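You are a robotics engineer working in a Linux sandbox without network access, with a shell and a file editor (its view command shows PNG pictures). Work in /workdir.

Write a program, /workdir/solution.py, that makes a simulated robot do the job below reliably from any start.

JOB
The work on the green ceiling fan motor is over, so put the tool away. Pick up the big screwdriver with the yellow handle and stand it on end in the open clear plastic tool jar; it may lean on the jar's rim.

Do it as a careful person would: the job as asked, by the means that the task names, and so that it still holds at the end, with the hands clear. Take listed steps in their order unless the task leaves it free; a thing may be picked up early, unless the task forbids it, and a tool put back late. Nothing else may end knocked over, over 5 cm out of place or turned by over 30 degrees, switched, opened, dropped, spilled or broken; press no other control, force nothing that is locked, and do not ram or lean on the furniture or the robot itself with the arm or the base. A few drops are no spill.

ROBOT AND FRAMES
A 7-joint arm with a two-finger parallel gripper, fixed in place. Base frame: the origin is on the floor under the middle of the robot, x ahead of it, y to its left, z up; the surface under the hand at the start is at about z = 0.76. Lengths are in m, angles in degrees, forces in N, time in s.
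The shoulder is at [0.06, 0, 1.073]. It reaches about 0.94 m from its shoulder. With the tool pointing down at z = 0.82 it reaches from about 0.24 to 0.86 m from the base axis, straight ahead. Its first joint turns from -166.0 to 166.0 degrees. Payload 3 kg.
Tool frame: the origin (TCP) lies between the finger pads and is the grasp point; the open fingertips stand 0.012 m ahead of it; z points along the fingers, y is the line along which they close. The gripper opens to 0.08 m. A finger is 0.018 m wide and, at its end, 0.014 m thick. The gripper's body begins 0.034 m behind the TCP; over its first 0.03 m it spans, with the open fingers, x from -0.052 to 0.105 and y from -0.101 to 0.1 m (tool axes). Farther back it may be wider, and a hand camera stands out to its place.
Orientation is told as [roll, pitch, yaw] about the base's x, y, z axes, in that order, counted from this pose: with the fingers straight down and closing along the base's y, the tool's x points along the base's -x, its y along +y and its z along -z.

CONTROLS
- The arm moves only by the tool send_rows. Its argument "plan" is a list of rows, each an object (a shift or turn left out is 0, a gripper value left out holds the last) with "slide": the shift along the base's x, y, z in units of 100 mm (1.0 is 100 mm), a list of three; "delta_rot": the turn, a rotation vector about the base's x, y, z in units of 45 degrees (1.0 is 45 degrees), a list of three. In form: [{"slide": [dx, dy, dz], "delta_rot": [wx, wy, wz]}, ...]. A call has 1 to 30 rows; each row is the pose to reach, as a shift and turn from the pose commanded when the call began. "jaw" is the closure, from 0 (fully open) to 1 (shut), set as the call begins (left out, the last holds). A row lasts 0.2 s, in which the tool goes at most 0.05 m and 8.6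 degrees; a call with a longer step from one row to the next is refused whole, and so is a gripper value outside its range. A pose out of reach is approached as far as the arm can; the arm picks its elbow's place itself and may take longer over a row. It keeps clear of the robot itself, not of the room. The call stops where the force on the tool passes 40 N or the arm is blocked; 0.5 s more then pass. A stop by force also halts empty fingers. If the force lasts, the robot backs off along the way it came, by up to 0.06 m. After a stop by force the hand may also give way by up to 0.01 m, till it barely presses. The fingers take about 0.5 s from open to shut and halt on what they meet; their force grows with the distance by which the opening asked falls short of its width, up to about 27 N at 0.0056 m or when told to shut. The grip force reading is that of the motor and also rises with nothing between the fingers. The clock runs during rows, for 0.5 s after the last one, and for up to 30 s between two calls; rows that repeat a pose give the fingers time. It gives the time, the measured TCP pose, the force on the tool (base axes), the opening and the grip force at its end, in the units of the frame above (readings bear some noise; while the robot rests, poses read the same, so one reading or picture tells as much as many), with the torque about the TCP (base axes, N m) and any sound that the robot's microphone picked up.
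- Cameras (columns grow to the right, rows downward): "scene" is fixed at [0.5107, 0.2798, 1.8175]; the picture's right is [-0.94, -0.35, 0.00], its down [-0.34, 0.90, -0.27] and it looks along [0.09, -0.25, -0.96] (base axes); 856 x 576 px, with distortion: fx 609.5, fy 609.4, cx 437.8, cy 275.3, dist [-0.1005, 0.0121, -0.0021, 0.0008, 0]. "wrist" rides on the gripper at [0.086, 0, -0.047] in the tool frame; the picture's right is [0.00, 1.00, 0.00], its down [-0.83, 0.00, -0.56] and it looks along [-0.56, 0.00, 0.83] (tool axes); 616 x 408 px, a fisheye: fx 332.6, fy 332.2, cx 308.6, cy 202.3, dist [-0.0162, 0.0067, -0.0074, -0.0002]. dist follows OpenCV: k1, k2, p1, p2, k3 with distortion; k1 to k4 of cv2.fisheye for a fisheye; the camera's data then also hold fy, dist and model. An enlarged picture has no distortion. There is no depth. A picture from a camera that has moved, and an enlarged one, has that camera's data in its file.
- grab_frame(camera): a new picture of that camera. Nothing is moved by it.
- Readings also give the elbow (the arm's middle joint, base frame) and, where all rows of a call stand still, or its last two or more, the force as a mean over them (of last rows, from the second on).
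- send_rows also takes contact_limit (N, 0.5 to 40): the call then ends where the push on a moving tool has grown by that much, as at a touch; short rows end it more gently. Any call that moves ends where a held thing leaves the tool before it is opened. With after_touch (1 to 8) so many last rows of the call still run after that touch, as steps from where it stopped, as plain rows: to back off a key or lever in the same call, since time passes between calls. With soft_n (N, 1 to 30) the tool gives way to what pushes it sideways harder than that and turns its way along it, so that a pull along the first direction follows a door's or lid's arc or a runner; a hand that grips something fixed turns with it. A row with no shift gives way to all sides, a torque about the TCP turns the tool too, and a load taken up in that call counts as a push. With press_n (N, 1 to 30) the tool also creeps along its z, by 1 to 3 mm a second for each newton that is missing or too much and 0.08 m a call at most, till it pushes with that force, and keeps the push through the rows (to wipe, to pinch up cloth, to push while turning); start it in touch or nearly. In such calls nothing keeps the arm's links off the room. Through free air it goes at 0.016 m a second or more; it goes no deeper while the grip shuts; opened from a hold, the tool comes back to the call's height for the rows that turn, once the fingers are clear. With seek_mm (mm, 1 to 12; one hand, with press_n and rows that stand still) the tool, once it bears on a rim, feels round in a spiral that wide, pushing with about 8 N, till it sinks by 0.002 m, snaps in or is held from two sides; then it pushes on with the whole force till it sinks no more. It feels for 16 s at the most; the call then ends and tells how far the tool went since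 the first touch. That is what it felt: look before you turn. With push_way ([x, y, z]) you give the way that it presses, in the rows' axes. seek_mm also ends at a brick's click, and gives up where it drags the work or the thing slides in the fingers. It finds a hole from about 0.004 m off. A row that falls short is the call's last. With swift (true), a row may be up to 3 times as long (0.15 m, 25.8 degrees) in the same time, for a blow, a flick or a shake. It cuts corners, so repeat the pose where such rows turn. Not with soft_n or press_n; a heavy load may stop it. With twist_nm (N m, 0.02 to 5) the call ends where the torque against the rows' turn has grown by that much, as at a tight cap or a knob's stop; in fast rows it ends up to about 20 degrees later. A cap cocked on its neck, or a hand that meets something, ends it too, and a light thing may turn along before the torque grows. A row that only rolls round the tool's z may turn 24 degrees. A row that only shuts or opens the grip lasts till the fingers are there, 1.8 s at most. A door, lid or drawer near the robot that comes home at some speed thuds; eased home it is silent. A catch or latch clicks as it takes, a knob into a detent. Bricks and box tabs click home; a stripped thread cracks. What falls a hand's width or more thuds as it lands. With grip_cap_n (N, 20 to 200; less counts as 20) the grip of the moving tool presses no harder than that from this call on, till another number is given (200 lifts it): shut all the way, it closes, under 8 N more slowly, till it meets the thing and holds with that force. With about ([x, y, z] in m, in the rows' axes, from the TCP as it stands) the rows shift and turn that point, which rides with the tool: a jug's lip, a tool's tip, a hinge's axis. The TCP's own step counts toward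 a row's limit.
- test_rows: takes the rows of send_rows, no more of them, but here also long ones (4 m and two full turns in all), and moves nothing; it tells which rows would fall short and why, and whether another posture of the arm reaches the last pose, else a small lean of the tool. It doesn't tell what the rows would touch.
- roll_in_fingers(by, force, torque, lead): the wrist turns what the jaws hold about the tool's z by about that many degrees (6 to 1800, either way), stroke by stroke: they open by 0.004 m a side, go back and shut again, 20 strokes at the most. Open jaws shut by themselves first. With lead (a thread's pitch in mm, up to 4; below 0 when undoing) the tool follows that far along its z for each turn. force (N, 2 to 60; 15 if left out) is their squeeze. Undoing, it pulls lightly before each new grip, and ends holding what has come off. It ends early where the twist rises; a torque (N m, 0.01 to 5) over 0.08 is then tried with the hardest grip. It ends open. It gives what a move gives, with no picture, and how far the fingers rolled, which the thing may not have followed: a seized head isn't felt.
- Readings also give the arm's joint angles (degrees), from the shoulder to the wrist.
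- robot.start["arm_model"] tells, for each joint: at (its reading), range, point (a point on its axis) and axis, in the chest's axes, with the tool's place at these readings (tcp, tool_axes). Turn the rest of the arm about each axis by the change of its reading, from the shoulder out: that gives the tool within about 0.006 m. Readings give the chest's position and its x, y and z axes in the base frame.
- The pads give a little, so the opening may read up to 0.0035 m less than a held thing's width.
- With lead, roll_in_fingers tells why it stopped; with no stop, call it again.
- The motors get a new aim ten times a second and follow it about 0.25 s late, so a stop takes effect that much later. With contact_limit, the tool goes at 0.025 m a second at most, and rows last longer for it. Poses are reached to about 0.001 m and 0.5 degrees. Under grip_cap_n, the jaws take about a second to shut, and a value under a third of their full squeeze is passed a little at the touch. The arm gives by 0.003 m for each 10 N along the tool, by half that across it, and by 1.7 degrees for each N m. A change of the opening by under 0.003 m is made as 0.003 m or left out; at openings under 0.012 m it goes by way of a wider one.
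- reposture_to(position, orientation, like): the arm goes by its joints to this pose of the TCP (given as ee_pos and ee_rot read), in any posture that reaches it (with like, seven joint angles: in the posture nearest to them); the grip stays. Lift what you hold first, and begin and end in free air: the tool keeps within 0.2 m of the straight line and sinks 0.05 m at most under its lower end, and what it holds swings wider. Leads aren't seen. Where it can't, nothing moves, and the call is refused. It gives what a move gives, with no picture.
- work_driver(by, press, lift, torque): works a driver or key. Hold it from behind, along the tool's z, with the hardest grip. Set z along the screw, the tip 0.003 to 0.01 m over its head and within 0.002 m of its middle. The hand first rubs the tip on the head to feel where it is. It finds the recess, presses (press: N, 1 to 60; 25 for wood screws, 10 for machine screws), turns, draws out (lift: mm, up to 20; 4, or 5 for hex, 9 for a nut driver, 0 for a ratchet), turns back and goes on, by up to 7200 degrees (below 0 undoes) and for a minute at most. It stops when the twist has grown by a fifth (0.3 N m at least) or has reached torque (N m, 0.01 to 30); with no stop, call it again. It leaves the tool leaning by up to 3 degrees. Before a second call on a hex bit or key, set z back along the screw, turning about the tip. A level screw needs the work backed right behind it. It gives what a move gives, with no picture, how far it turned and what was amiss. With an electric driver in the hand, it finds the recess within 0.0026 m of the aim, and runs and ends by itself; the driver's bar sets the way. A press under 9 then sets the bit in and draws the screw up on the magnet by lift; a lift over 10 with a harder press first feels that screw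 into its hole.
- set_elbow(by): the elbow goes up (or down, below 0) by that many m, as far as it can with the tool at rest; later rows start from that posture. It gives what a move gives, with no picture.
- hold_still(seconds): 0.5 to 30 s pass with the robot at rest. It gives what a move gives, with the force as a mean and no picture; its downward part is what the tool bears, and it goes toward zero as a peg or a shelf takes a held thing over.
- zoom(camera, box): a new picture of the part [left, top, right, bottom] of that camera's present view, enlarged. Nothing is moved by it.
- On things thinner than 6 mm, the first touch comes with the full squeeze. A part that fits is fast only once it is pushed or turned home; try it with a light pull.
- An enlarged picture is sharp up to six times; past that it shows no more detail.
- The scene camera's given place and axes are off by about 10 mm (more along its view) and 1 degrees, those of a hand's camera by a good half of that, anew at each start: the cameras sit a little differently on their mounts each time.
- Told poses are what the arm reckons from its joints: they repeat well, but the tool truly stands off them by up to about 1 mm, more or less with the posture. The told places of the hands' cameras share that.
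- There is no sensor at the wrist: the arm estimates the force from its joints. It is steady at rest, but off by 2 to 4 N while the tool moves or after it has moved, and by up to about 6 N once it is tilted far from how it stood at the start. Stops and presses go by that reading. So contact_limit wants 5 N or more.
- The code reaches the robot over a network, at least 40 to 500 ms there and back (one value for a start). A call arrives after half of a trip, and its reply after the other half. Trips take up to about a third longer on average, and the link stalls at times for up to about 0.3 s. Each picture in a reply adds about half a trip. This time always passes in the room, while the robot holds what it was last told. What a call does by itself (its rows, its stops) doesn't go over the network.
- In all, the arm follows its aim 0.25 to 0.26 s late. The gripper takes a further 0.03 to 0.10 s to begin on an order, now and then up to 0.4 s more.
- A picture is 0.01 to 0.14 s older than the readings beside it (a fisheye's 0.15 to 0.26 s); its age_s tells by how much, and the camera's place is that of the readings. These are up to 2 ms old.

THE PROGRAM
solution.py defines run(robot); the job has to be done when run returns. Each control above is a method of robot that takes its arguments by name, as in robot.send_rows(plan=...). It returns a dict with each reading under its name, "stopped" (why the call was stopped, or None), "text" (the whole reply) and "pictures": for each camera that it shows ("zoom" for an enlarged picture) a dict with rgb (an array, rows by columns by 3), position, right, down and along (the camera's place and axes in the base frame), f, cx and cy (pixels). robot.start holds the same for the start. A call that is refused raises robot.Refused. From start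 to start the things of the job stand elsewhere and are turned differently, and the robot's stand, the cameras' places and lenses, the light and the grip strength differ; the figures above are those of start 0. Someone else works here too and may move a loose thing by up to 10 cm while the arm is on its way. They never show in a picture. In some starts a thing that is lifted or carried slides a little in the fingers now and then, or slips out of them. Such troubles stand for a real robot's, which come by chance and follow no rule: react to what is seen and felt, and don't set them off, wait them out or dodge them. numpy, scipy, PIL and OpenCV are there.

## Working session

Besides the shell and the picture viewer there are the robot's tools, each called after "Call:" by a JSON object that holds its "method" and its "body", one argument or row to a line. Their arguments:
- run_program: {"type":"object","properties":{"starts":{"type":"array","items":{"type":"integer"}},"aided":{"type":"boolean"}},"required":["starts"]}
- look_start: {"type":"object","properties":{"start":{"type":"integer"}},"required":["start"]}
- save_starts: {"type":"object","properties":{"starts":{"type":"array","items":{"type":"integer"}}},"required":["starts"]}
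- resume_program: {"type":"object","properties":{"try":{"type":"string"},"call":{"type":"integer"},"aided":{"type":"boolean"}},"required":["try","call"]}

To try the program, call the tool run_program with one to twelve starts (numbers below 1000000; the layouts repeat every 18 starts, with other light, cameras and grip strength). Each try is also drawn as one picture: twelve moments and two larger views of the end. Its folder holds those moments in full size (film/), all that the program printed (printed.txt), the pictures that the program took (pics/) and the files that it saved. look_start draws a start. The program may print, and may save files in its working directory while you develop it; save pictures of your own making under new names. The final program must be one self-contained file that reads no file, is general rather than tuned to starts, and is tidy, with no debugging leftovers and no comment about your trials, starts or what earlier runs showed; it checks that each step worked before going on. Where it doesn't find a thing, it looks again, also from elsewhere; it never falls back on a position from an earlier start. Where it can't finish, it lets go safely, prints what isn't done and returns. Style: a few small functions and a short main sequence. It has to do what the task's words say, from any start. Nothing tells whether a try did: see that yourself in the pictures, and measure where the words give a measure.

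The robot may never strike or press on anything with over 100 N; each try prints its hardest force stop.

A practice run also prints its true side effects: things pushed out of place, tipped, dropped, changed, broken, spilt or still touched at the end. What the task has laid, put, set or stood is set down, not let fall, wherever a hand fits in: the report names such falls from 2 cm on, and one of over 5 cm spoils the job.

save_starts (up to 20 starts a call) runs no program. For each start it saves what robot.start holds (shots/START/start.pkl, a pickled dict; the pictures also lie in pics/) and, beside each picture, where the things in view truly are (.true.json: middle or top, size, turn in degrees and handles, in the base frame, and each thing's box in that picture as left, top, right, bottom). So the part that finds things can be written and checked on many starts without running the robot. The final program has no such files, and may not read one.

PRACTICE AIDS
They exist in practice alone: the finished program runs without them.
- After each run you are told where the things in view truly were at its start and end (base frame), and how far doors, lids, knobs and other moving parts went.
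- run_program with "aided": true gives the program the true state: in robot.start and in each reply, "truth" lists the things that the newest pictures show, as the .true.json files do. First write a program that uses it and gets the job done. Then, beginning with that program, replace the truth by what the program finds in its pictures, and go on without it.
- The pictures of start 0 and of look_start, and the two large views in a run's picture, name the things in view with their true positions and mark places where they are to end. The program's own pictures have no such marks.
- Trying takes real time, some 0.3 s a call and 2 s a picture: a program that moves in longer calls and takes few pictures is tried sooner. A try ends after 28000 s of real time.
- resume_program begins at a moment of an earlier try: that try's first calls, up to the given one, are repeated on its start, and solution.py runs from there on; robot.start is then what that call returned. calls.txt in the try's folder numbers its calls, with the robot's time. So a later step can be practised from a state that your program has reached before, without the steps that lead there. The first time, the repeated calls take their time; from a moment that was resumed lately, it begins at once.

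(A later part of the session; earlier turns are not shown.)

Call:
{"method": "run_program", "body": {
  "starts": [111,120,121,122,123,124,125,126,127,128,129,130]
}}

```text
start 111: the program ran to its end; ended at 85 s after 48 calls; force stops 0; side effects: none; picture: runs/018_start111/film.png
truly, at the start (base frame, m): yellow screwdriver middle [0.697, 0.404, 0.772], turned -65.0 degrees; plastic jar middle [0.865, 0.067, 0.85], turned -90.0 degrees
truly, at the end (base frame, m): yellow screwdriver middle [0.871, 0.064, 0.875], turned 72.0 degrees; plastic jar middle [0.865, 0.067, 0.85], turned -90.0 degrees; green screwdriver middle [0.875, 0.069, 0.814], turned 103.0 degrees; small screwdriver middle [0.842, 0.248, 0.765], turned 64.0 degrees; cover screw middle [0.942, 0.308, 0.801], turned -90.0 degrees; centre punch middle [0.86, 0.065, 0.802], turned 104.0 degrees; big spanner middle [0.846, 0.147, 0.766], turned -177.0 degrees; small spanner middle [0.881, 0.185, 0.762], turned 138.0 degrees; ring spanner middle [0.934, 0.191, 0.767], turned -62.0 degrees; blue pliers middle [0.721, 0.072, 0.766], turned -159.0 degrees; old bearing middle [0.832, 0.075, 0.769], turned -90.0 degrees; cover screw middle [0.871, 0.437, 0.801], turned -90.0 degrees; blue pliers handle middle [0.736, 0.06, 0.766], turned to 0.0 degrees (shut 0.0, open 32.0); hex screw middle [0.947, 0.282, 0.764], turned 145.0 degrees; wire connector middle [0.835, 0.045, 0.772], turned -90.0 degrees; green motor shaft middle [0.943, 0.392, 0.794], turned to -0.0 degrees (shut 0.0, open 360.0)
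truly, parts that move: blue pliers handle turns from 0 (shut) to 32 (open) degrees: 0 at the start, 0 to 0 on the way, 0 at the end; green motor shaft turns from 0 (shut) to 360 (open) degrees: -0 at the start, -0 to -0 on the way, -0 at the end; red pliers handle turns from 0 (shut) to 32 (open) degrees: -0 at the start, -0 to -0 on the way, -0 at the end
The screwdriver stands in the jar.

start 120: the program ran to its end; ended at 113 s after 63 calls; force stops 0; side effects: none; picture: runs/018_start120/film.png
truly, at the start (base frame, m): yellow screwdriver middle [0.617, 0.369, 0.772], turned -92.0 degrees; plastic jar middle [0.815, 0.067, 0.85], turned -90.0 degrees
truly, at the end (base frame, m): yellow screwdriver middle [0.823, 0.063, 0.875], turned 76.0 degrees; plastic jar middle [0.816, 0.067, 0.85], turned -90.0 degrees; small screwdriver middle [0.792, 0.248, 0.765], turned 64.0 degrees; green screwdriver middle [0.825, 0.069, 0.814], turned 103.0 degrees; cover screw middle [0.892, 0.308, 0.801], turned -90.0 degrees; centre punch middle [0.81, 0.065, 0.802], turned 104.0 degrees; big spanner middle [0.796, 0.147, 0.766], turned -177.0 degrees; small spanner middle [0.831, 0.185, 0.762], turned 138.0 degrees; blue pliers middle [0.671, 0.072, 0.766], turned -159.0 degrees; cover screw middle [0.821, 0.437, 0.801], turned -90.0 degrees; old bearing middle [0.782, 0.075, 0.769], turned -90.0 degrees; ring spanner middle [0.884, 0.191, 0.767], turned -62.0 degrees; blue pliers handle middle [0.686, 0.06, 0.766], turned to 0.0 degrees (shut 0.0, open 32.0); hex screw middle [0.897, 0.282, 0.764], turned 145.0 degrees; wire connector middle [0.785, 0.045, 0.772], turned -90.0 degrees; green motor shaft middle [0.893, 0.392, 0.794],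 turned to -0.0 degrees (shut 0.0, open 360.0)
truly, parts that move: blue pliers handle turns from 0 (shut) to 32 (open) degrees: 0 at the start, 0 to 0 on the way, 0 at the end; green motor shaft turns from 0 (shut) to 360 (open) degrees: -0 at the start, -0 to -0 on the way, -0 at the end; red pliers handle turns from 0 (shut) to 32 (open) degrees: -0 at the start, -0 to -0 on the way, -0 at the end
The screwdriver stands in the jar.

start 121: the program ran to its end; ended at 86 s after 48 calls; force stops 0; side effects: none; picture: runs/018_start121/film.png
truly, at the start (base frame, m): yellow screwdriver middle [0.629, 0.231, 0.772], turned -64.0 degrees; plastic jar middle [0.815, 0.017, 0.85], turned -90.0 degrees
truly, at the end (base frame, m): yellow screwdriver middle [0.823, 0.013, 0.875], turned 76.0 degrees; plastic jar middle [0.816, 0.017, 0.85], turned -90.0 degrees; small screwdriver middle [0.792, 0.198, 0.765], turned 64.0 degrees; green screwdriver middle [0.825, 0.019, 0.814], turned 103.0 degrees; cover screw middle [0.892, 0.258, 0.801], turned -90.0 degrees; centre punch middle [0.81, 0.015, 0.802], turned 104.0 degrees; big spanner middle [0.796, 0.097, 0.766], turned -177.0 degrees; small spanner middle [0.831, 0.135, 0.762], turned 138.0 degrees; cover screw middle [0.821, 0.387, 0.801], turned -90.0 degrees; ring spanner middle [0.884, 0.141, 0.767], turned -62.0 degrees; blue pliers middle [0.671, 0.022, 0.766], turned -159.0 degrees; old bearing middle [0.782, 0.025, 0.769], turned -90.0 degrees; hex screw middle [0.897, 0.232, 0.764], turned 145.0 degrees; green motor shaft middle [0.893, 0.342, 0.794], turned to -0.0 degrees (shut 0.0, open 360.0); blue pliers handle middle [0.686, 0.01, 0.766], turned to 0.0 degrees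 (shut 0.0, open 32.0); green wire middle [0.929, 0.376, 0.831]
truly, parts that move: blue pliers handle turns from 0 (shut) to 32 (open) degrees: 0 at the start, 0 to 0 on the way, 0 at the end; green motor shaft turns from 0 (shut) to 360 (open) degrees: -0 at the start, -0 to -0 on the way, -0 at the end; red pliers handle turns from 0 (shut) to 32 (open) degrees: -0 at the start, -0 to -0 on the way, -0 at the end
The screwdriver stands in the jar.

start 122: the program ran to its end; ended at 151 s after 94 calls; force stops 0; side effects: none; picture: runs/018_start122/film.png
truly, at the start (base frame, m): yellow screwdriver middle [0.66, 0.393, 0.772], turned 124.0 degrees; plastic jar middle [0.865, 0.067, 0.85], turned -90.0 degrees
truly, at the end (base frame, m): yellow screwdriver middle [0.87, 0.063, 0.875], turned 74.0 degrees; plastic jar middle [0.866, 0.067, 0.85], turned -90.0 degrees; green screwdriver middle [0.875, 0.069, 0.814], turned 103.0 degrees; small screwdriver middle [0.842, 0.248, 0.765], turned 64.0 degrees; centre punch middle [0.86, 0.065, 0.802], turned 104.0 degrees; big spanner middle [0.846, 0.147, 0.766], turned -177.0 degrees; cover screw middle [0.942, 0.308, 0.801], turned -90.0 degrees; small spanner middle [0.881, 0.185, 0.762], turned 138.0 degrees; blue pliers middle [0.721, 0.072, 0.766], turned -159.0 degrees; old bearing middle [0.832, 0.075, 0.769], turned -90.0 degrees; ring spanner middle [0.934, 0.191, 0.767], turned -62.0 degrees; brown wire middle [0.935, 0.416, 0.828]; blue pliers handle middle [0.736, 0.06, 0.766], turned to 0.0 degrees (shut 0.0, open 32.0); yellow wire middle [0.943, 0.417, 0.828]; wire connector middle [0.835, 0.045, 0.772], turned -90.0 degrees; cover screw middle [0.871, 0.437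, 0.801], turned -90.0 degrees
truly, parts that move: blue pliers handle turns from 0 (shut) to 32 (open) degrees: 0 at the start, 0 to 0 on the way, 0 at the end; red pliers handle turns from 0 (shut) to 32 (open) degrees: -0 at the start, -0 to -0 on the way, -0 at the end; green motor shaft turns from 0 (shut) to 360 (open) degrees: -0 at the start, -0 to -0 on the way, -0 at the end
Setback: a move was cut short (stopped in row 10: the held thing left the tool; the commanded pose is now the measured one)
Setback: a move was cut short (stopped in row 4: the held thing left the tool; the commanded pose is now the measured one)
The screwdriver stands in the jar.

start 123: the program ran to its end; ended at 91 s after 48 calls; force stops 0; side effects: none; picture: runs/018_start123/film.png
truly, at the start (base frame, m): yellow screwdriver middle [0.552, 0.399, 0.772], turned -53.0 degrees; plastic jar middle [0.815, 0.067, 0.85], turned -90.0 degrees
truly, at the end (base frame, m): yellow screwdriver middle [0.821, 0.063, 0.875], turned 72.0 degrees; plastic jar middle [0.816, 0.067, 0.85], turned -90.0 degrees; small screwdriver middle [0.792, 0.248, 0.765], turned 64.0 degrees; green screwdriver middle [0.825, 0.069, 0.814], turned 103.0 degrees; cover screw middle [0.892, 0.308, 0.801], turned -90.0 degrees; big spanner middle [0.796, 0.147, 0.766], turned -177.0 degrees; brown wire middle [0.885, 0.416, 0.828]; centre punch middle [0.81, 0.065, 0.802], turned 104.0 degrees; small spanner middle [0.831, 0.185, 0.762], turned 138.0 degrees; cover screw middle [0.821, 0.437, 0.801], turned -90.0 degrees; yellow wire middle [0.893, 0.417, 0.828]; blue pliers middle [0.671, 0.072, 0.766], turned -159.0 degrees; ring spanner middle [0.884, 0.191, 0.767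], turned -62.0 degrees; old bearing middle [0.782, 0.075, 0.769], turned -90.0 degrees; blue pliers handle middle [0.686, 0.06, 0.766], turned to 0.0 degrees (shut 0.0, open 32.0); green motor shaft middle [0.893, 0.392, 0.794], turned to -0.0 degrees (shut 0.0, open 360.0)
truly, parts that move: blue pliers handle turns from 0 (shut) to 32 (open) degrees: 0 at the start, 0 to 0 on the way, 0 at the end; green motor shaft turns from 0 (shut) to 360 (open) degrees: -0 at the start, -0 to -0 on the way, -0 at the end; red pliers handle turns from 0 (shut) to 32 (open) degrees: -0 at the start, -0 to -0 on the way, -0 at the end
The screwdriver stands in the jar.

start 124: the program ran to its end; ended at 115 s after 70 calls; force stops 0; side effects: none; picture: runs/018_start124/film.png
truly, at the start (base frame, m): yellow screwdriver middle [0.53, 0.334, 0.772], turned 180.0 degrees; plastic jar middle [0.815, 0.017, 0.85], turned -90.0 degrees
truly, at the end (base frame, m): yellow screwdriver middle [0.819, 0.012, 0.876], turned 71.0 degrees; plastic jar middle [0.816, 0.017, 0.85], turned -90.0 degrees; small screwdriver middle [0.792, 0.198, 0.765], turned 64.0 degrees; green screwdriver middle [0.825, 0.019, 0.814], turned 103.0 degrees; cover screw middle [0.892, 0.258, 0.801], turned -90.0 degrees; brown wire middle [0.885, 0.366, 0.828]; big spanner middle [0.796, 0.097, 0.766], turned -177.0 degrees; centre punch middle [0.81, 0.015, 0.802], turned 104.0 degrees; small spanner middle [0.831, 0.135, 0.762], turned 138.0 degrees; yellow wire middle [0.893, 0.367, 0.828]; cover screw middle [0.821, 0.387, 0.801], turned -90.0 degrees; ring spanner middle [0.884, 0.141, 0.767], turned -62.0 degrees; blue pliers middle [0.671, 0.022, 0.766],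 turned -159.0 degrees; old bearing middle [0.782, 0.025, 0.769], turned -90.0 degrees; green motor shaft middle [0.893, 0.342, 0.794], turned to -0.0 degrees (shut 0.0, open 360.0); hex screw middle [0.897, 0.232, 0.764], turned 145.0 degrees
truly, parts that move: blue pliers handle turns from 0 (shut) to 32 (open) degrees: 0 at the start, 0 to 0 on the way, 0 at the end; green motor shaft turns from 0 (shut) to 360 (open) degrees: -0 at the start, -0 to -0 on the way, -0 at the end; red pliers handle turns from 0 (shut) to 32 (open) degrees: -0 at the start, -0 to -0 on the way, -0 at the end
Setback: a move was cut short (stopped in row 5: the held thing left the tool; the commanded pose is now the measured one)
The screwdriver stands in the jar.

start 125: the program ran to its end; ended at 78 s after 46 calls; force stops 0; side effects: none; picture: runs/018_start125/film.png
truly, at the start (base frame, m): yellow screwdriver middle [0.561, 0.427, 0.772], turned 157.0 degrees; plastic jar middle [0.865, 0.067, 0.85], turned -90.0 degrees
truly, at the end (base frame, m): yellow screwdriver middle [0.87, 0.063, 0.875], turned 73.0 degrees; plastic jar middle [0.866, 0.067, 0.85], turned -90.0 degrees; small screwdriver middle [0.842, 0.248, 0.765], turned 64.0 degrees; cover screw middle [0.942, 0.308, 0.801], turned -90.0 degrees; green screwdriver middle [0.875, 0.069, 0.814], turned 103.0 degrees; brown wire middle [0.935, 0.416, 0.828]; big spanner middle [0.846, 0.147, 0.766], turned -177.0 degrees; centre punch middle [0.86, 0.065, 0.802], turned 104.0 degrees; small spanner middle [0.881, 0.185, 0.762], turned 138.0 degrees; cover screw middle [0.871, 0.437, 0.801], turned -90.0 degrees; ring spanner middle [0.934, 0.191, 0.767], turned -62.0 degrees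; green motor shaft middle [0.943, 0.392, 0.794], turned to -0.0 degrees (shut 0.0, open 360.0); blue pliers middle [0.721, 0.072, 0.766], turned -159.0 degrees; green wire middle [0.979, 0.425, 0.831]; green fan motor middle [0.943, 0.392, 0.79], turned -90.0 degrees; old bearing middle [0.832, 0.075, 0.769], turned -90.0 degrees
truly, parts that move: green motor shaft turns from 0 (shut) to 360 (open) degrees: -0 at the start, -0 to -0 on the way, -0 at the end; blue pliers handle turns from 0 (shut) to 32 (open) degrees: 0 at the start, 0 to 0 on the way, 0 at the end; red pliers handle turns from 0 (shut) to 32 (open) degrees: -0 at the start, -0 to -0 on the way, -0 at the end
The screwdriver stands in the jar.

start 126: the program ran to its end; ended at 98 s after 47 calls; force stops 0; side effects: none; picture: runs/018_start126/film.png
truly, at the start (base frame, m): yellow screwdriver middle [0.596, 0.271, 0.772], turned -40.0 degrees; plastic jar middle [0.815, -0.033, 0.85], turned -90.0 degrees
truly, at the end (base frame, m): yellow screwdriver middle [0.821, -0.038, 0.875], turned 72.0 degrees; plastic jar middle [0.816, -0.033, 0.85], turned -90.0 degrees; cover screw middle [0.892, 0.208, 0.801], turned -90.0 degrees; small screwdriver middle [0.792, 0.148, 0.765], turned 64.0 degrees; green screwdriver middle [0.825, -0.031, 0.814], turned 103.0 degrees; brown wire middle [0.885, 0.316, 0.828]; yellow wire middle [0.893, 0.317, 0.828]; big spanner middle [0.796, 0.047, 0.766], turned -177.0 degrees; small spanner middle [0.831, 0.085, 0.762], turned 138.0 degrees; centre punch middle [0.81, -0.035, 0.802], turned 104.0 degrees; cover screw middle [0.821, 0.337, 0.801], turned -90.0 degrees; ring spanner middle [0.884, 0.091, 0.767], turned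 -62.0 degrees; green wire middle [0.929, 0.325, 0.831]; green motor shaft middle [0.893, 0.292, 0.794], turned to -0.0 degrees (shut 0.0, open 360.0); hex screw middle [0.897, 0.182, 0.764], turned 145.0 degrees; green fan motor middle [0.893, 0.292, 0.79], turned -90.0 degrees
truly, parts that move: green motor shaft turns from 0 (shut) to 360 (open) degrees: -0 at the start, -0 to -0 on the way, -0 at the end; blue pliers handle turns from 0 (shut) to 32 (open) degrees: 0 at the start, 0 to 0 on the way, 0 at the end; red pliers handle turns from 0 (shut) to 32 (open) degrees: -0 at the start, -0 to -0 on the way, -0 at the end
The screwdriver stands in the jar.

start 127: the program ran to its end; ended at 486 s after 352 calls; force stops 0; side effects: none; picture: runs/018_start127/film.png
truly, at the start (base frame, m): yellow screwdriver middle [0.508, 0.385, 0.772], turned -160.0 degrees; plastic jar middle [0.815, 0.067, 0.85], turned -90.0 degrees
truly, at the end (base frame, m): yellow screwdriver middle [0.82, 0.061, 0.876], turned 64.0 degrees; plastic jar middle [0.816, 0.067, 0.85], turned -90.0 degrees; small screwdriver middle [0.792, 0.248, 0.765], turned 64.0 degrees; green screwdriver middle [0.825, 0.069, 0.814], turned 103.0 degrees; cover screw middle [0.892, 0.308, 0.801], turned -90.0 degrees; brown wire middle [0.885, 0.416, 0.828]; big spanner middle [0.796, 0.147, 0.766], turned -177.0 degrees; centre punch middle [0.81, 0.065, 0.802], turned 104.0 degrees; small spanner middle [0.831, 0.185, 0.762], turned 138.0 degrees; yellow wire middle [0.893, 0.417, 0.828]; ring spanner middle [0.884, 0.191, 0.767], turned -62.0 degrees; blue pliers middle [0.671, 0.072, 0.766], turned -159.0 degrees; old bearing middle [0.782, 0.075,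 0.769], turned -90.0 degrees; green motor shaft middle [0.893, 0.392, 0.794], turned to -0.0 degrees (shut 0.0, open 360.0); hex screw middle [0.897, 0.282, 0.764], turned 145.0 degrees; green fan motor middle [0.893, 0.392, 0.79], turned -90.0 degrees
truly, parts that move: blue pliers handle turns from 0 (shut) to 32 (open) degrees: 0 at the start, 0 to 0 on the way, -0 at the end; green motor shaft turns from 0 (shut) to 360 (open) degrees: -0 at the start, -0 to -0 on the way, -0 at the end; red pliers handle turns from 0 (shut) to 32 (open) degrees: -0 at the start, -0 to -0 on the way, -0 at the end
Setback: a move was cut short (stopped in row 18: the held thing left the tool; the commanded pose is now the measured one)
Setback: a move was cut short (stopped in row 7: the held thing left the tool; the commanded pose is now the measured one)
Setback: a move was cut short (stopped in row 5: the held thing left the tool; the commanded pose is now the measured one)
Setback: a move was cut short (stopped in row 8: the held thing left the tool; the commanded pose is now the measured one)
Setback: a move was cut short (stopped in row 9: the held thing left the tool; the commanded pose is now the measured one)
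Setback: a move was cut short (stopped in row 15: the held thing left the tool; the commanded pose is now the measured one)
Setback: a move was cut short (stopped in row 5: the held thing left the tool; the commanded pose is now the measured one)
Setback: a move was cut short (stopped in row 5: the held thing left the tool; the commanded pose is now the measured one)
Setback: a move was cut short (stopped in row 4: the held thing left the tool; the commanded pose is now the measured one)
Setback: a move was cut short (stopped in row 5: the held thing left the tool; the commanded pose is now the measured one)
Setback: a move was cut short (stopped in row 8: the held thing left the tool; the commanded pose is now the measured one)
Setback: a move was cut short (stopped in row 9: the held thing left the tool; the commanded pose is now the measured one)
The screwdriver stands in the jar.

start 128: the program ran to its end; ended at 632 s after 342 calls; force stops 0; side effects: none; picture: runs/018_start128/film.png
truly, at the start (base frame, m): yellow screwdriver middle [0.622, 0.338, 0.772], turned -81.0 degrees; plastic jar middle [0.815, 0.117, 0.85], turned -90.0 degrees
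truly, at the end (base frame, m): yellow screwdriver middle [0.674, 0.279, 0.772], turned 98.0 degrees; plastic jar middle [0.815, 0.117, 0.85], turned -90.0 degrees; green screwdriver middle [0.824, 0.119, 0.814], turned 103.0 degrees; small screwdriver middle [0.792, 0.298, 0.765], turned 64.0 degrees; centre punch middle [0.81, 0.115, 0.802], turned 104.0 degrees; big spanner middle [0.796, 0.197, 0.766], turned -177.0 degrees; blue pliers middle [0.671, 0.122, 0.766], turned -159.0 degrees; small spanner middle [0.831, 0.235, 0.762], turned 138.0 degrees; cover screw middle [0.892, 0.358, 0.801], turned -90.0 degrees; blue pliers handle middle [0.686, 0.11, 0.766], turned to -0.0 degrees (shut 0.0, open 32.0); old bearing middle [0.781, 0.125, 0.769], turned -90.0 degrees; wire connector middle [0.785, 0.095, 0.772], turned -90.0 degrees; red pliers middle [0.66, 0.07, 0.77], turned -179.0 degrees; ring spanner middle [0.884, 0.241, 0.767], turned -62.0 degrees; brown wire middle [0.885, 0.466, 0.828]; yellow wire middle [0.893, 0.467, 0.828]
truly, parts that move: blue pliers handle turns from 0 (shut) to 32 (open) degrees: 0 at the start, 0 to 0 on the way, -0 at the end; red pliers handle turns from 0 (shut) to 32 (open) degrees: -0 at the start, -0 to -0 on the way, -0 at the end; green motor shaft turns from 0 (shut) to 360 (open) degrees: -0 at the start, -0 to -0 on the way, -0 at the end; second middle drawer unit drawer slides from 0 (shut) to 455 (open) mm: 0 at the start, 0 to 0 on the way, 0 at the end; third middle drawer unit drawer slides from 0 (shut) to 455 (open) mm: 0 at the start, 0 to 0 on the way, 0 at the end
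Setback: a move was cut short (stopped in row 11: the held thing left the tool; the commanded pose is now the measured one)
Setback: a move was cut short (stopped in row 5: the held thing left the tool; the commanded pose is now the measured one)
Setback: a move was cut short (stopped in row 7: the held thing left the tool; the commanded pose is now the measured one)
Setback: a move was cut short (stopped in row 18: the held thing left the tool; the commanded pose is now the measured one)
Setback: the screwdriver has slid in the fingers
Setback: a move was cut short (stopped in row 20: the held thing left the tool; the commanded pose is now the measured one)
Setback: a move was cut short (stopped in row 12: the held thing left the tool; the commanded pose is now the measured one)
Setback: the screwdriver has slid in the fingers
Setback: a move was cut short (stopped in row 12: the held thing left the tool; the commanded pose is now the measured one)
Setback: the screwdriver is out of reach
Setback: the screwdriver is out of reach
Setback: the screwdriver is out of reach
Setback: the screwdriver is out of reach
Setback: the screwdriver is out of reach
Setback: the screwdriver is out of reach
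Setback: the screwdriver is out of reach
Setback: the screwdriver is out of reach
Setback: the screwdriver is out of reach
Setback: the screwdriver is out of reach
Setback: the screwdriver is out of reach
Not done: the screwdriver does not stand in the jar.

start 129: the program ran to its end; ended at 88 s after 48 calls; force stops 0; side effects: none; picture: runs/018_start129/film.png
truly, at the start (base frame, m): yellow screwdriver middle [0.697, 0.404, 0.772], turned -65.0 degrees; plastic jar middle [0.865, 0.067, 0.85], turned -90.0 degrees; pry bar middle [0.608, -0.037, 0.767], turned -162.0 degrees
truly, at the end (base frame, m): yellow screwdriver middle [0.872, 0.063, 0.875], turned 70.0 degrees; plastic jar middle [0.866, 0.067, 0.85], turned -90.0 degrees; small screwdriver middle [0.842, 0.248, 0.765], turned 64.0 degrees; green screwdriver middle [0.875, 0.069, 0.814], turned 103.0 degrees; cover screw middle [0.942, 0.308, 0.801], turned -90.0 degrees; brown wire middle [0.935, 0.416, 0.828]; big spanner middle [0.846, 0.147, 0.766], turned -177.0 degrees; centre punch middle [0.86, 0.065, 0.802], turned 104.0 degrees; yellow wire middle [0.943, 0.417, 0.828]; small spanner middle [0.881, 0.185, 0.762], turned 138.0 degrees; cover screw middle [0.871, 0.437, 0.801], turned -90.0 degrees; ring spanner middle [0.934, 0.191, 0.767], turned -62.0 degrees; blue pliers middle [0.721, 0.072, 0.766], turned -159.0 degrees; old bearing middle [0.832, 0.075, 0.769], turned -90.0 degrees; green motor shaft middle [0.943, 0.392, 0.794], turned to -0.0 degrees (shut 0.0, open 360.0); hex screw middle [0.947, 0.282, 0.764], turned 145.0 degrees
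truly, parts that move: green motor shaft turns from 0 (shut) to 360 (open) degrees: -0 at the start, -0 to -0 on the way, -0 at the end; blue pliers handle turns from 0 (shut) to 32 (open) degrees: 0 at the start, 0 to 0 on the way, 0 at the end; red pliers handle turns from 0 (shut) to 32 (open) degrees: -0 at the start, -0 to -0 on the way, -0 at the end
The screwdriver stands in the jar.

start 130: the program ran to its end; ended at 145 s after 94 calls; force stops 0; side effects: none; picture: runs/018_start130/film.png
truly, at the start (base frame, m): yellow screwdriver middle [0.529, 0.31, 0.772], turned -141.0 degrees; plastic jar middle [0.815, 0.067, 0.85], turned -90.0 degrees; blue pliers middle [0.671, 0.072, 0.766], turned -159.0 degrees; blue pliers handle middle [0.686, 0.06, 0.766], turned to 0.0 degrees (shut 0.0, open 32.0); red pliers middle [0.66, 0.02, 0.77], turned -179.0 degrees
truly, at the end (base frame, m): yellow screwdriver middle [0.821, 0.064, 0.875], turned 76.0 degrees; plastic jar middle [0.816, 0.067, 0.85], turned -90.0 degrees; small screwdriver middle [0.792, 0.248, 0.765], turned 64.0 degrees; cover screw middle [0.892, 0.308, 0.801], turned -90.0 degrees; green screwdriver middle [0.825, 0.069, 0.814], turned 103.0 degrees; brown wire middle [0.885, 0.416, 0.828]; yellow wire middle [0.893, 0.417, 0.828]; cover screw middle [0.821, 0.437, 0.801], turned -90.0 degrees; big spanner middle [0.796, 0.147, 0.766], turned -177.0 degrees; small spanner middle [0.831, 0.185, 0.762], turned 138.0 degrees; centre punch middle [0.81, 0.065, 0.802], turned 104.0 degrees; ring spanner middle [0.884, 0.191, 0.767], turned -62.0 degrees; green motor shaft middle [0.893, 0.392, 0.794], turned to -0.0 degrees (shut 0.0, open 360.0); green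 wire middle [0.929, 0.426, 0.831]; blue pliers middle [0.671, 0.072, 0.766], turned -159.0 degrees; green fan motor middle [0.893, 0.392, 0.79], turned -90.0 degrees
truly, parts that move: blue pliers handle turns from 0 (shut) to 32 (open) degrees: 0 at the start, 0 to 0 on the way, 0 at the end; green motor shaft turns from 0 (shut) to 360 (open) degrees: -0 at the start, -0 to -0 on the way, -0 at the end; red pliers handle turns from 0 (shut) to 32 (open) degrees: -0 at the start, -0 to -0 on the way, -0 at the end
Setback: a move was cut short (stopped in row 4: the held thing left the tool; the commanded pose is now the measured one)
Setback: a move was cut short (stopped in row 12: the held thing left the tool; the commanded pose is now the measured one)
The screwdriver stands in the jar.
```

```bash
cd /workdir && grep "^grip\|^SETBACK\|^held" runs/018_start128/log.txt | cut -c1-130 | head -48; grep -v "^mouth\|^seat\|^standing\|^spot" runs/018_start128/log.txt | tail -14 | cut -c1-230; grep "^held" runs/018_start127/log.txt | tail -8; grep "^grip" runs/018_start127/log.txt
```

```text
grip (0.027, 16, 0) [  0.6042   0.4304   0.7754  99.0703   0.     106.    ]
held [26.4945 -0.4799 -3.7119 15.5552] from butt 26.5195 fill 0.9744
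SETBACK 46.1 a move was cut short (stopped in row 11: the held thing left the tool; the commanded pose is now the measured one)
grip (0.027, 16, 0) [  0.3873   0.3554   0.7754 138.5444   0.     106.    ]
held [26.7241 -0.1458 -1.9772 14.9091] from butt 26.3332 fill 0.9753
SETBACK 98.7 a move was cut short (stopped in row 5: the held thing left the tool; the commanded pose is now the measured one)
grip (0.027, 16, 0) [  0.3728   0.352    0.7754 140.6805   0.     106.    ]
held [26.963  -0.2572 -2.4751 14.9634] from butt 26.6878 fill 0.9756
SETBACK 149.4 a move was cut short (stopped in row 7: the held thing left the tool; the commanded pose is now the measured one)
grip (0.027, 16, 0) [  0.3976   0.3576   0.7754 149.8775   0.     106.    ]
held [26.4517 -0.3474 -2.7039 13.8336] from butt 26.331 fill 0.9838
SETBACK 199.3 a move was cut short (stopped in row 18: the held thing left the tool; the commanded pose is now the measured one)
grip (0.027, 16, 0) [  0.46     0.2416   0.7754 214.2034   0.     106.    ]
held [26.1397  0.7449 -1.8377 15.3119] from butt 25.6971 fill 0.9769
held [24.4848  1.6665 -3.9565 27.1902] from butt 23.587 fill 0.9102
SETBACK 250.8 the screwdriver has slid in the fingers
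grip (0.027, 16, 0) [  0.5708   0.2315   0.7754 304.4998   0.     106.    ]
held [26.7086  1.7585 -1.67   15.5515] from butt 26.1785 fill 0.9723
SETBACK 308.2 a move was cut short (stopped in row 20: the held thing left the tool; the commanded pose is now the measured one)
grip (0.027, 16, 0) [  0.3044   0.3066   0.7754 205.0289   0.     106.    ]
held [26.2008  0.5843 -2.5696 15.6651] from butt 25.9214 fill 0.9766
SETBACK 347.9 a move was cut short (stopped in row 12: the held thing left the tool; the commanded pose is now the measured one)
grip (0.027, 16, 0) [  0.4573   0.2458   0.7754 228.7995   0.     106.    ]
held [25.8201  0.7571 -2.0666 15.2411] from butt 25.4553 fill 0.9784
held [24.2551  1.5104 -3.8194 26.584 ] from butt 23.4001 fill 0.9089
held [22.7521  1.7828 -4.3509 29.9743] from butt 21.8828 fill 0.9485
SETBACK 402.8 the screwdriver has slid in the fingers
SETBACK 407.7 a move was cut short (stopped in row 12: the held thing left the tool; the commanded pose is now the measured one)
SETBACK 426.4 the screwdriver is out of reach
SETBACK 445.8 the screwdriver is out of reach
SETBACK 465.8 the screwdriver is out of reach
SETBACK 484.9 the screwdriver is out of reach
SETBACK 504.3 the screwdriver is out of reach
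SETBACK 523.9 the screwdriver is out of reach
SETBACK 543.5 the screwdriver is out of reach
SETBACK 563.2 the screwdriver is out of reach
SETBACK 583.0 the screwdriver is out of reach
SETBACK 602.8 the screwdriver is out of reach
SETBACK 622.3 the screwdriver is out of reach
lying? 1.5103 0 [  0.6678   0.2305 278.512   -0.7113]
SETBACK 602.8 the screwdriver is out of reach
jaws 605.5 0.08 0.0798 0.1
go 607.5 [  0.4634   0.3238   1.18   304.7348   0.      60.    ] [-0.0007  0.0009  0.     -0.0846 -0.0867  0.1   ] w 0.0798 F [-0.4, 1.3, -0.3] q [-44.1, -41.3, 73.6, 111.2, 10.0, 77.9, -100.1] None
go 611.3 [  0.6915   0.2647   1.12   303.5238   0.      40.    ] [-0.0003  0.0003 -0.0003 -0.0473  0.0644  0.1   ] w 0.0798 F [0.4, 1.2, -0.4] q [-90.9, -53.3, 100.6, 90.8, 3.8, 62.3, -102.1] None
go 614.0 [  0.7605   0.1918   1.04   304.9178   0.      40.    ] [-0.0007  0.0008  0.0001 -0.3711 -0.1286 -0.0002] w 0.0798 F [0.9, 2.7, -0.1] q [-104.3, -57.9, 108.2, 91.2, 6.3, 49.5, -104.3] None
go 617.0 [  0.7862   0.1549   1.04   304.9178   0.      40.    ] [-0.0007  0.0007 -0.0002 -0.2711 -0.1286 -0.0002] w 0.0798 F [0.7, 2.1, 1.2] q [-109.9, -58.2, 109.6, 89.0, 6.6, 47.2, -106.8] None
go 622.3 [  0.4633   0.3239   1.18   304.7462   0.      85.    ] [-0.001   0.0011 -0.0002  0.1538  0.      0.1   ] w 0.0798 F [1.1, -0.7, 2.0] q [-39.9, -27.5, 67.4, 110.8, 20.7, 80.3, -103.2] None
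lying? 0.9989 0.70090723 [ 0.682   0.1346 98.2962 -0.4617]
lying? 1.512 0 [  0.6679   0.2308 278.4382  -0.7455]
SETBACK 622.3 the screwdriver is out of reach
jaws 625.0 0.08 0.0798 0.0
go 626.9 [  0.4633   0.3239   1.18   304.7462   0.      60.    ] [-0.0004  0.0007  0.0001 -0.096  -0.0867  0.1   ] w 0.0798 F [-0.5, 1.4, -1.0] q [-43.5, -39.7, 73.8, 111.1, 8.4, 77.7, -98.9] None
go 631.0 [  0.6915   0.2647   1.12   303.5238   0.      40.    ] [-0.0003  0.0002 -0.0003 -0.053  -0.1936  0.1996] w 0.0798 F [1.4, 2.2, 0.6] q [-91.3, -52.4, 101.4, 90.6, 2.5, 62.6, -101.6] None
held [25.4715  0.7022 -2.0135 15.95  ] from butt 25.0442 fill 0.9633
held [26.0277  0.4416 -2.6491 15.9857] from butt 25.7507 fill 0.9539
held [25.5596  0.8277 -3.0622 16.1262] from butt 25.4044 fill 0.9572
held [22.675   0.4438 -0.6042 18.2115] from butt 21.728 fill 0.9295
held [23.1796  0.6381 -0.9663 18.3621] from butt 22.3038 fill 0.9413
held [22.7531  0.6845 -0.828  18.1477] from butt 21.8792 fill 0.9422
held [23.2843  0.4921 -1.2966 18.2826] from butt 22.5157 fill 0.959
held [23.3615  0.4904 -1.2693 18.3589] from butt 22.5722 fill 0.9591
grip (0.027, 16, 0) [  0.5962   0.4158   0.7754 379.9711   0.     106.    ]
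grip (0.088, 180, 0) [ 0.6688  0.1873  0.7754 90.1765  0.     90.    ]
grip (0.027, 16, 0) [  0.5423   0.2052   0.7754 268.4223   0.     106.    ]
grip (0.027, 16, 0) [  0.5703   0.203    0.7754 276.2415   0.     106.    ]
grip (0.027, 16, 0) [  0.5597   0.2      0.7754 277.511    0.     106.    ]
grip (0.027, 16, 0) [  0.583    0.2107   0.7754 289.7105   0.     106.    ]
grip (0.027, 16, 0) [  0.6406   0.235    0.7754 304.445    0.     106.    ]
grip (0.027, 16, 0) [  0.5487   0.2623   0.7754 300.7615   0.     106.    ]
grip (0.027, 16, 0) [  0.5415   0.2504   0.7754 298.5214   0.     106.    ]
grip (0.027, 16, 0) [  0.5152   0.2317   0.7754 295.7273   0.     106.    ]
grip (0.027, 16, 0) [  0.517    0.2318   0.7754 298.4393   0.     106.    ]
grip (0.027, 16, 0) [  0.5514   0.2476   0.7754 300.879    0.     106.    ]
grip (0.027, 16, 0) [  0.6271   0.2248   0.7754 305.1732   0.     106.    ]
grip (0.027, 16, 0) [  0.5792   0.2116   0.7754 306.2808   0.     106.    ]
```

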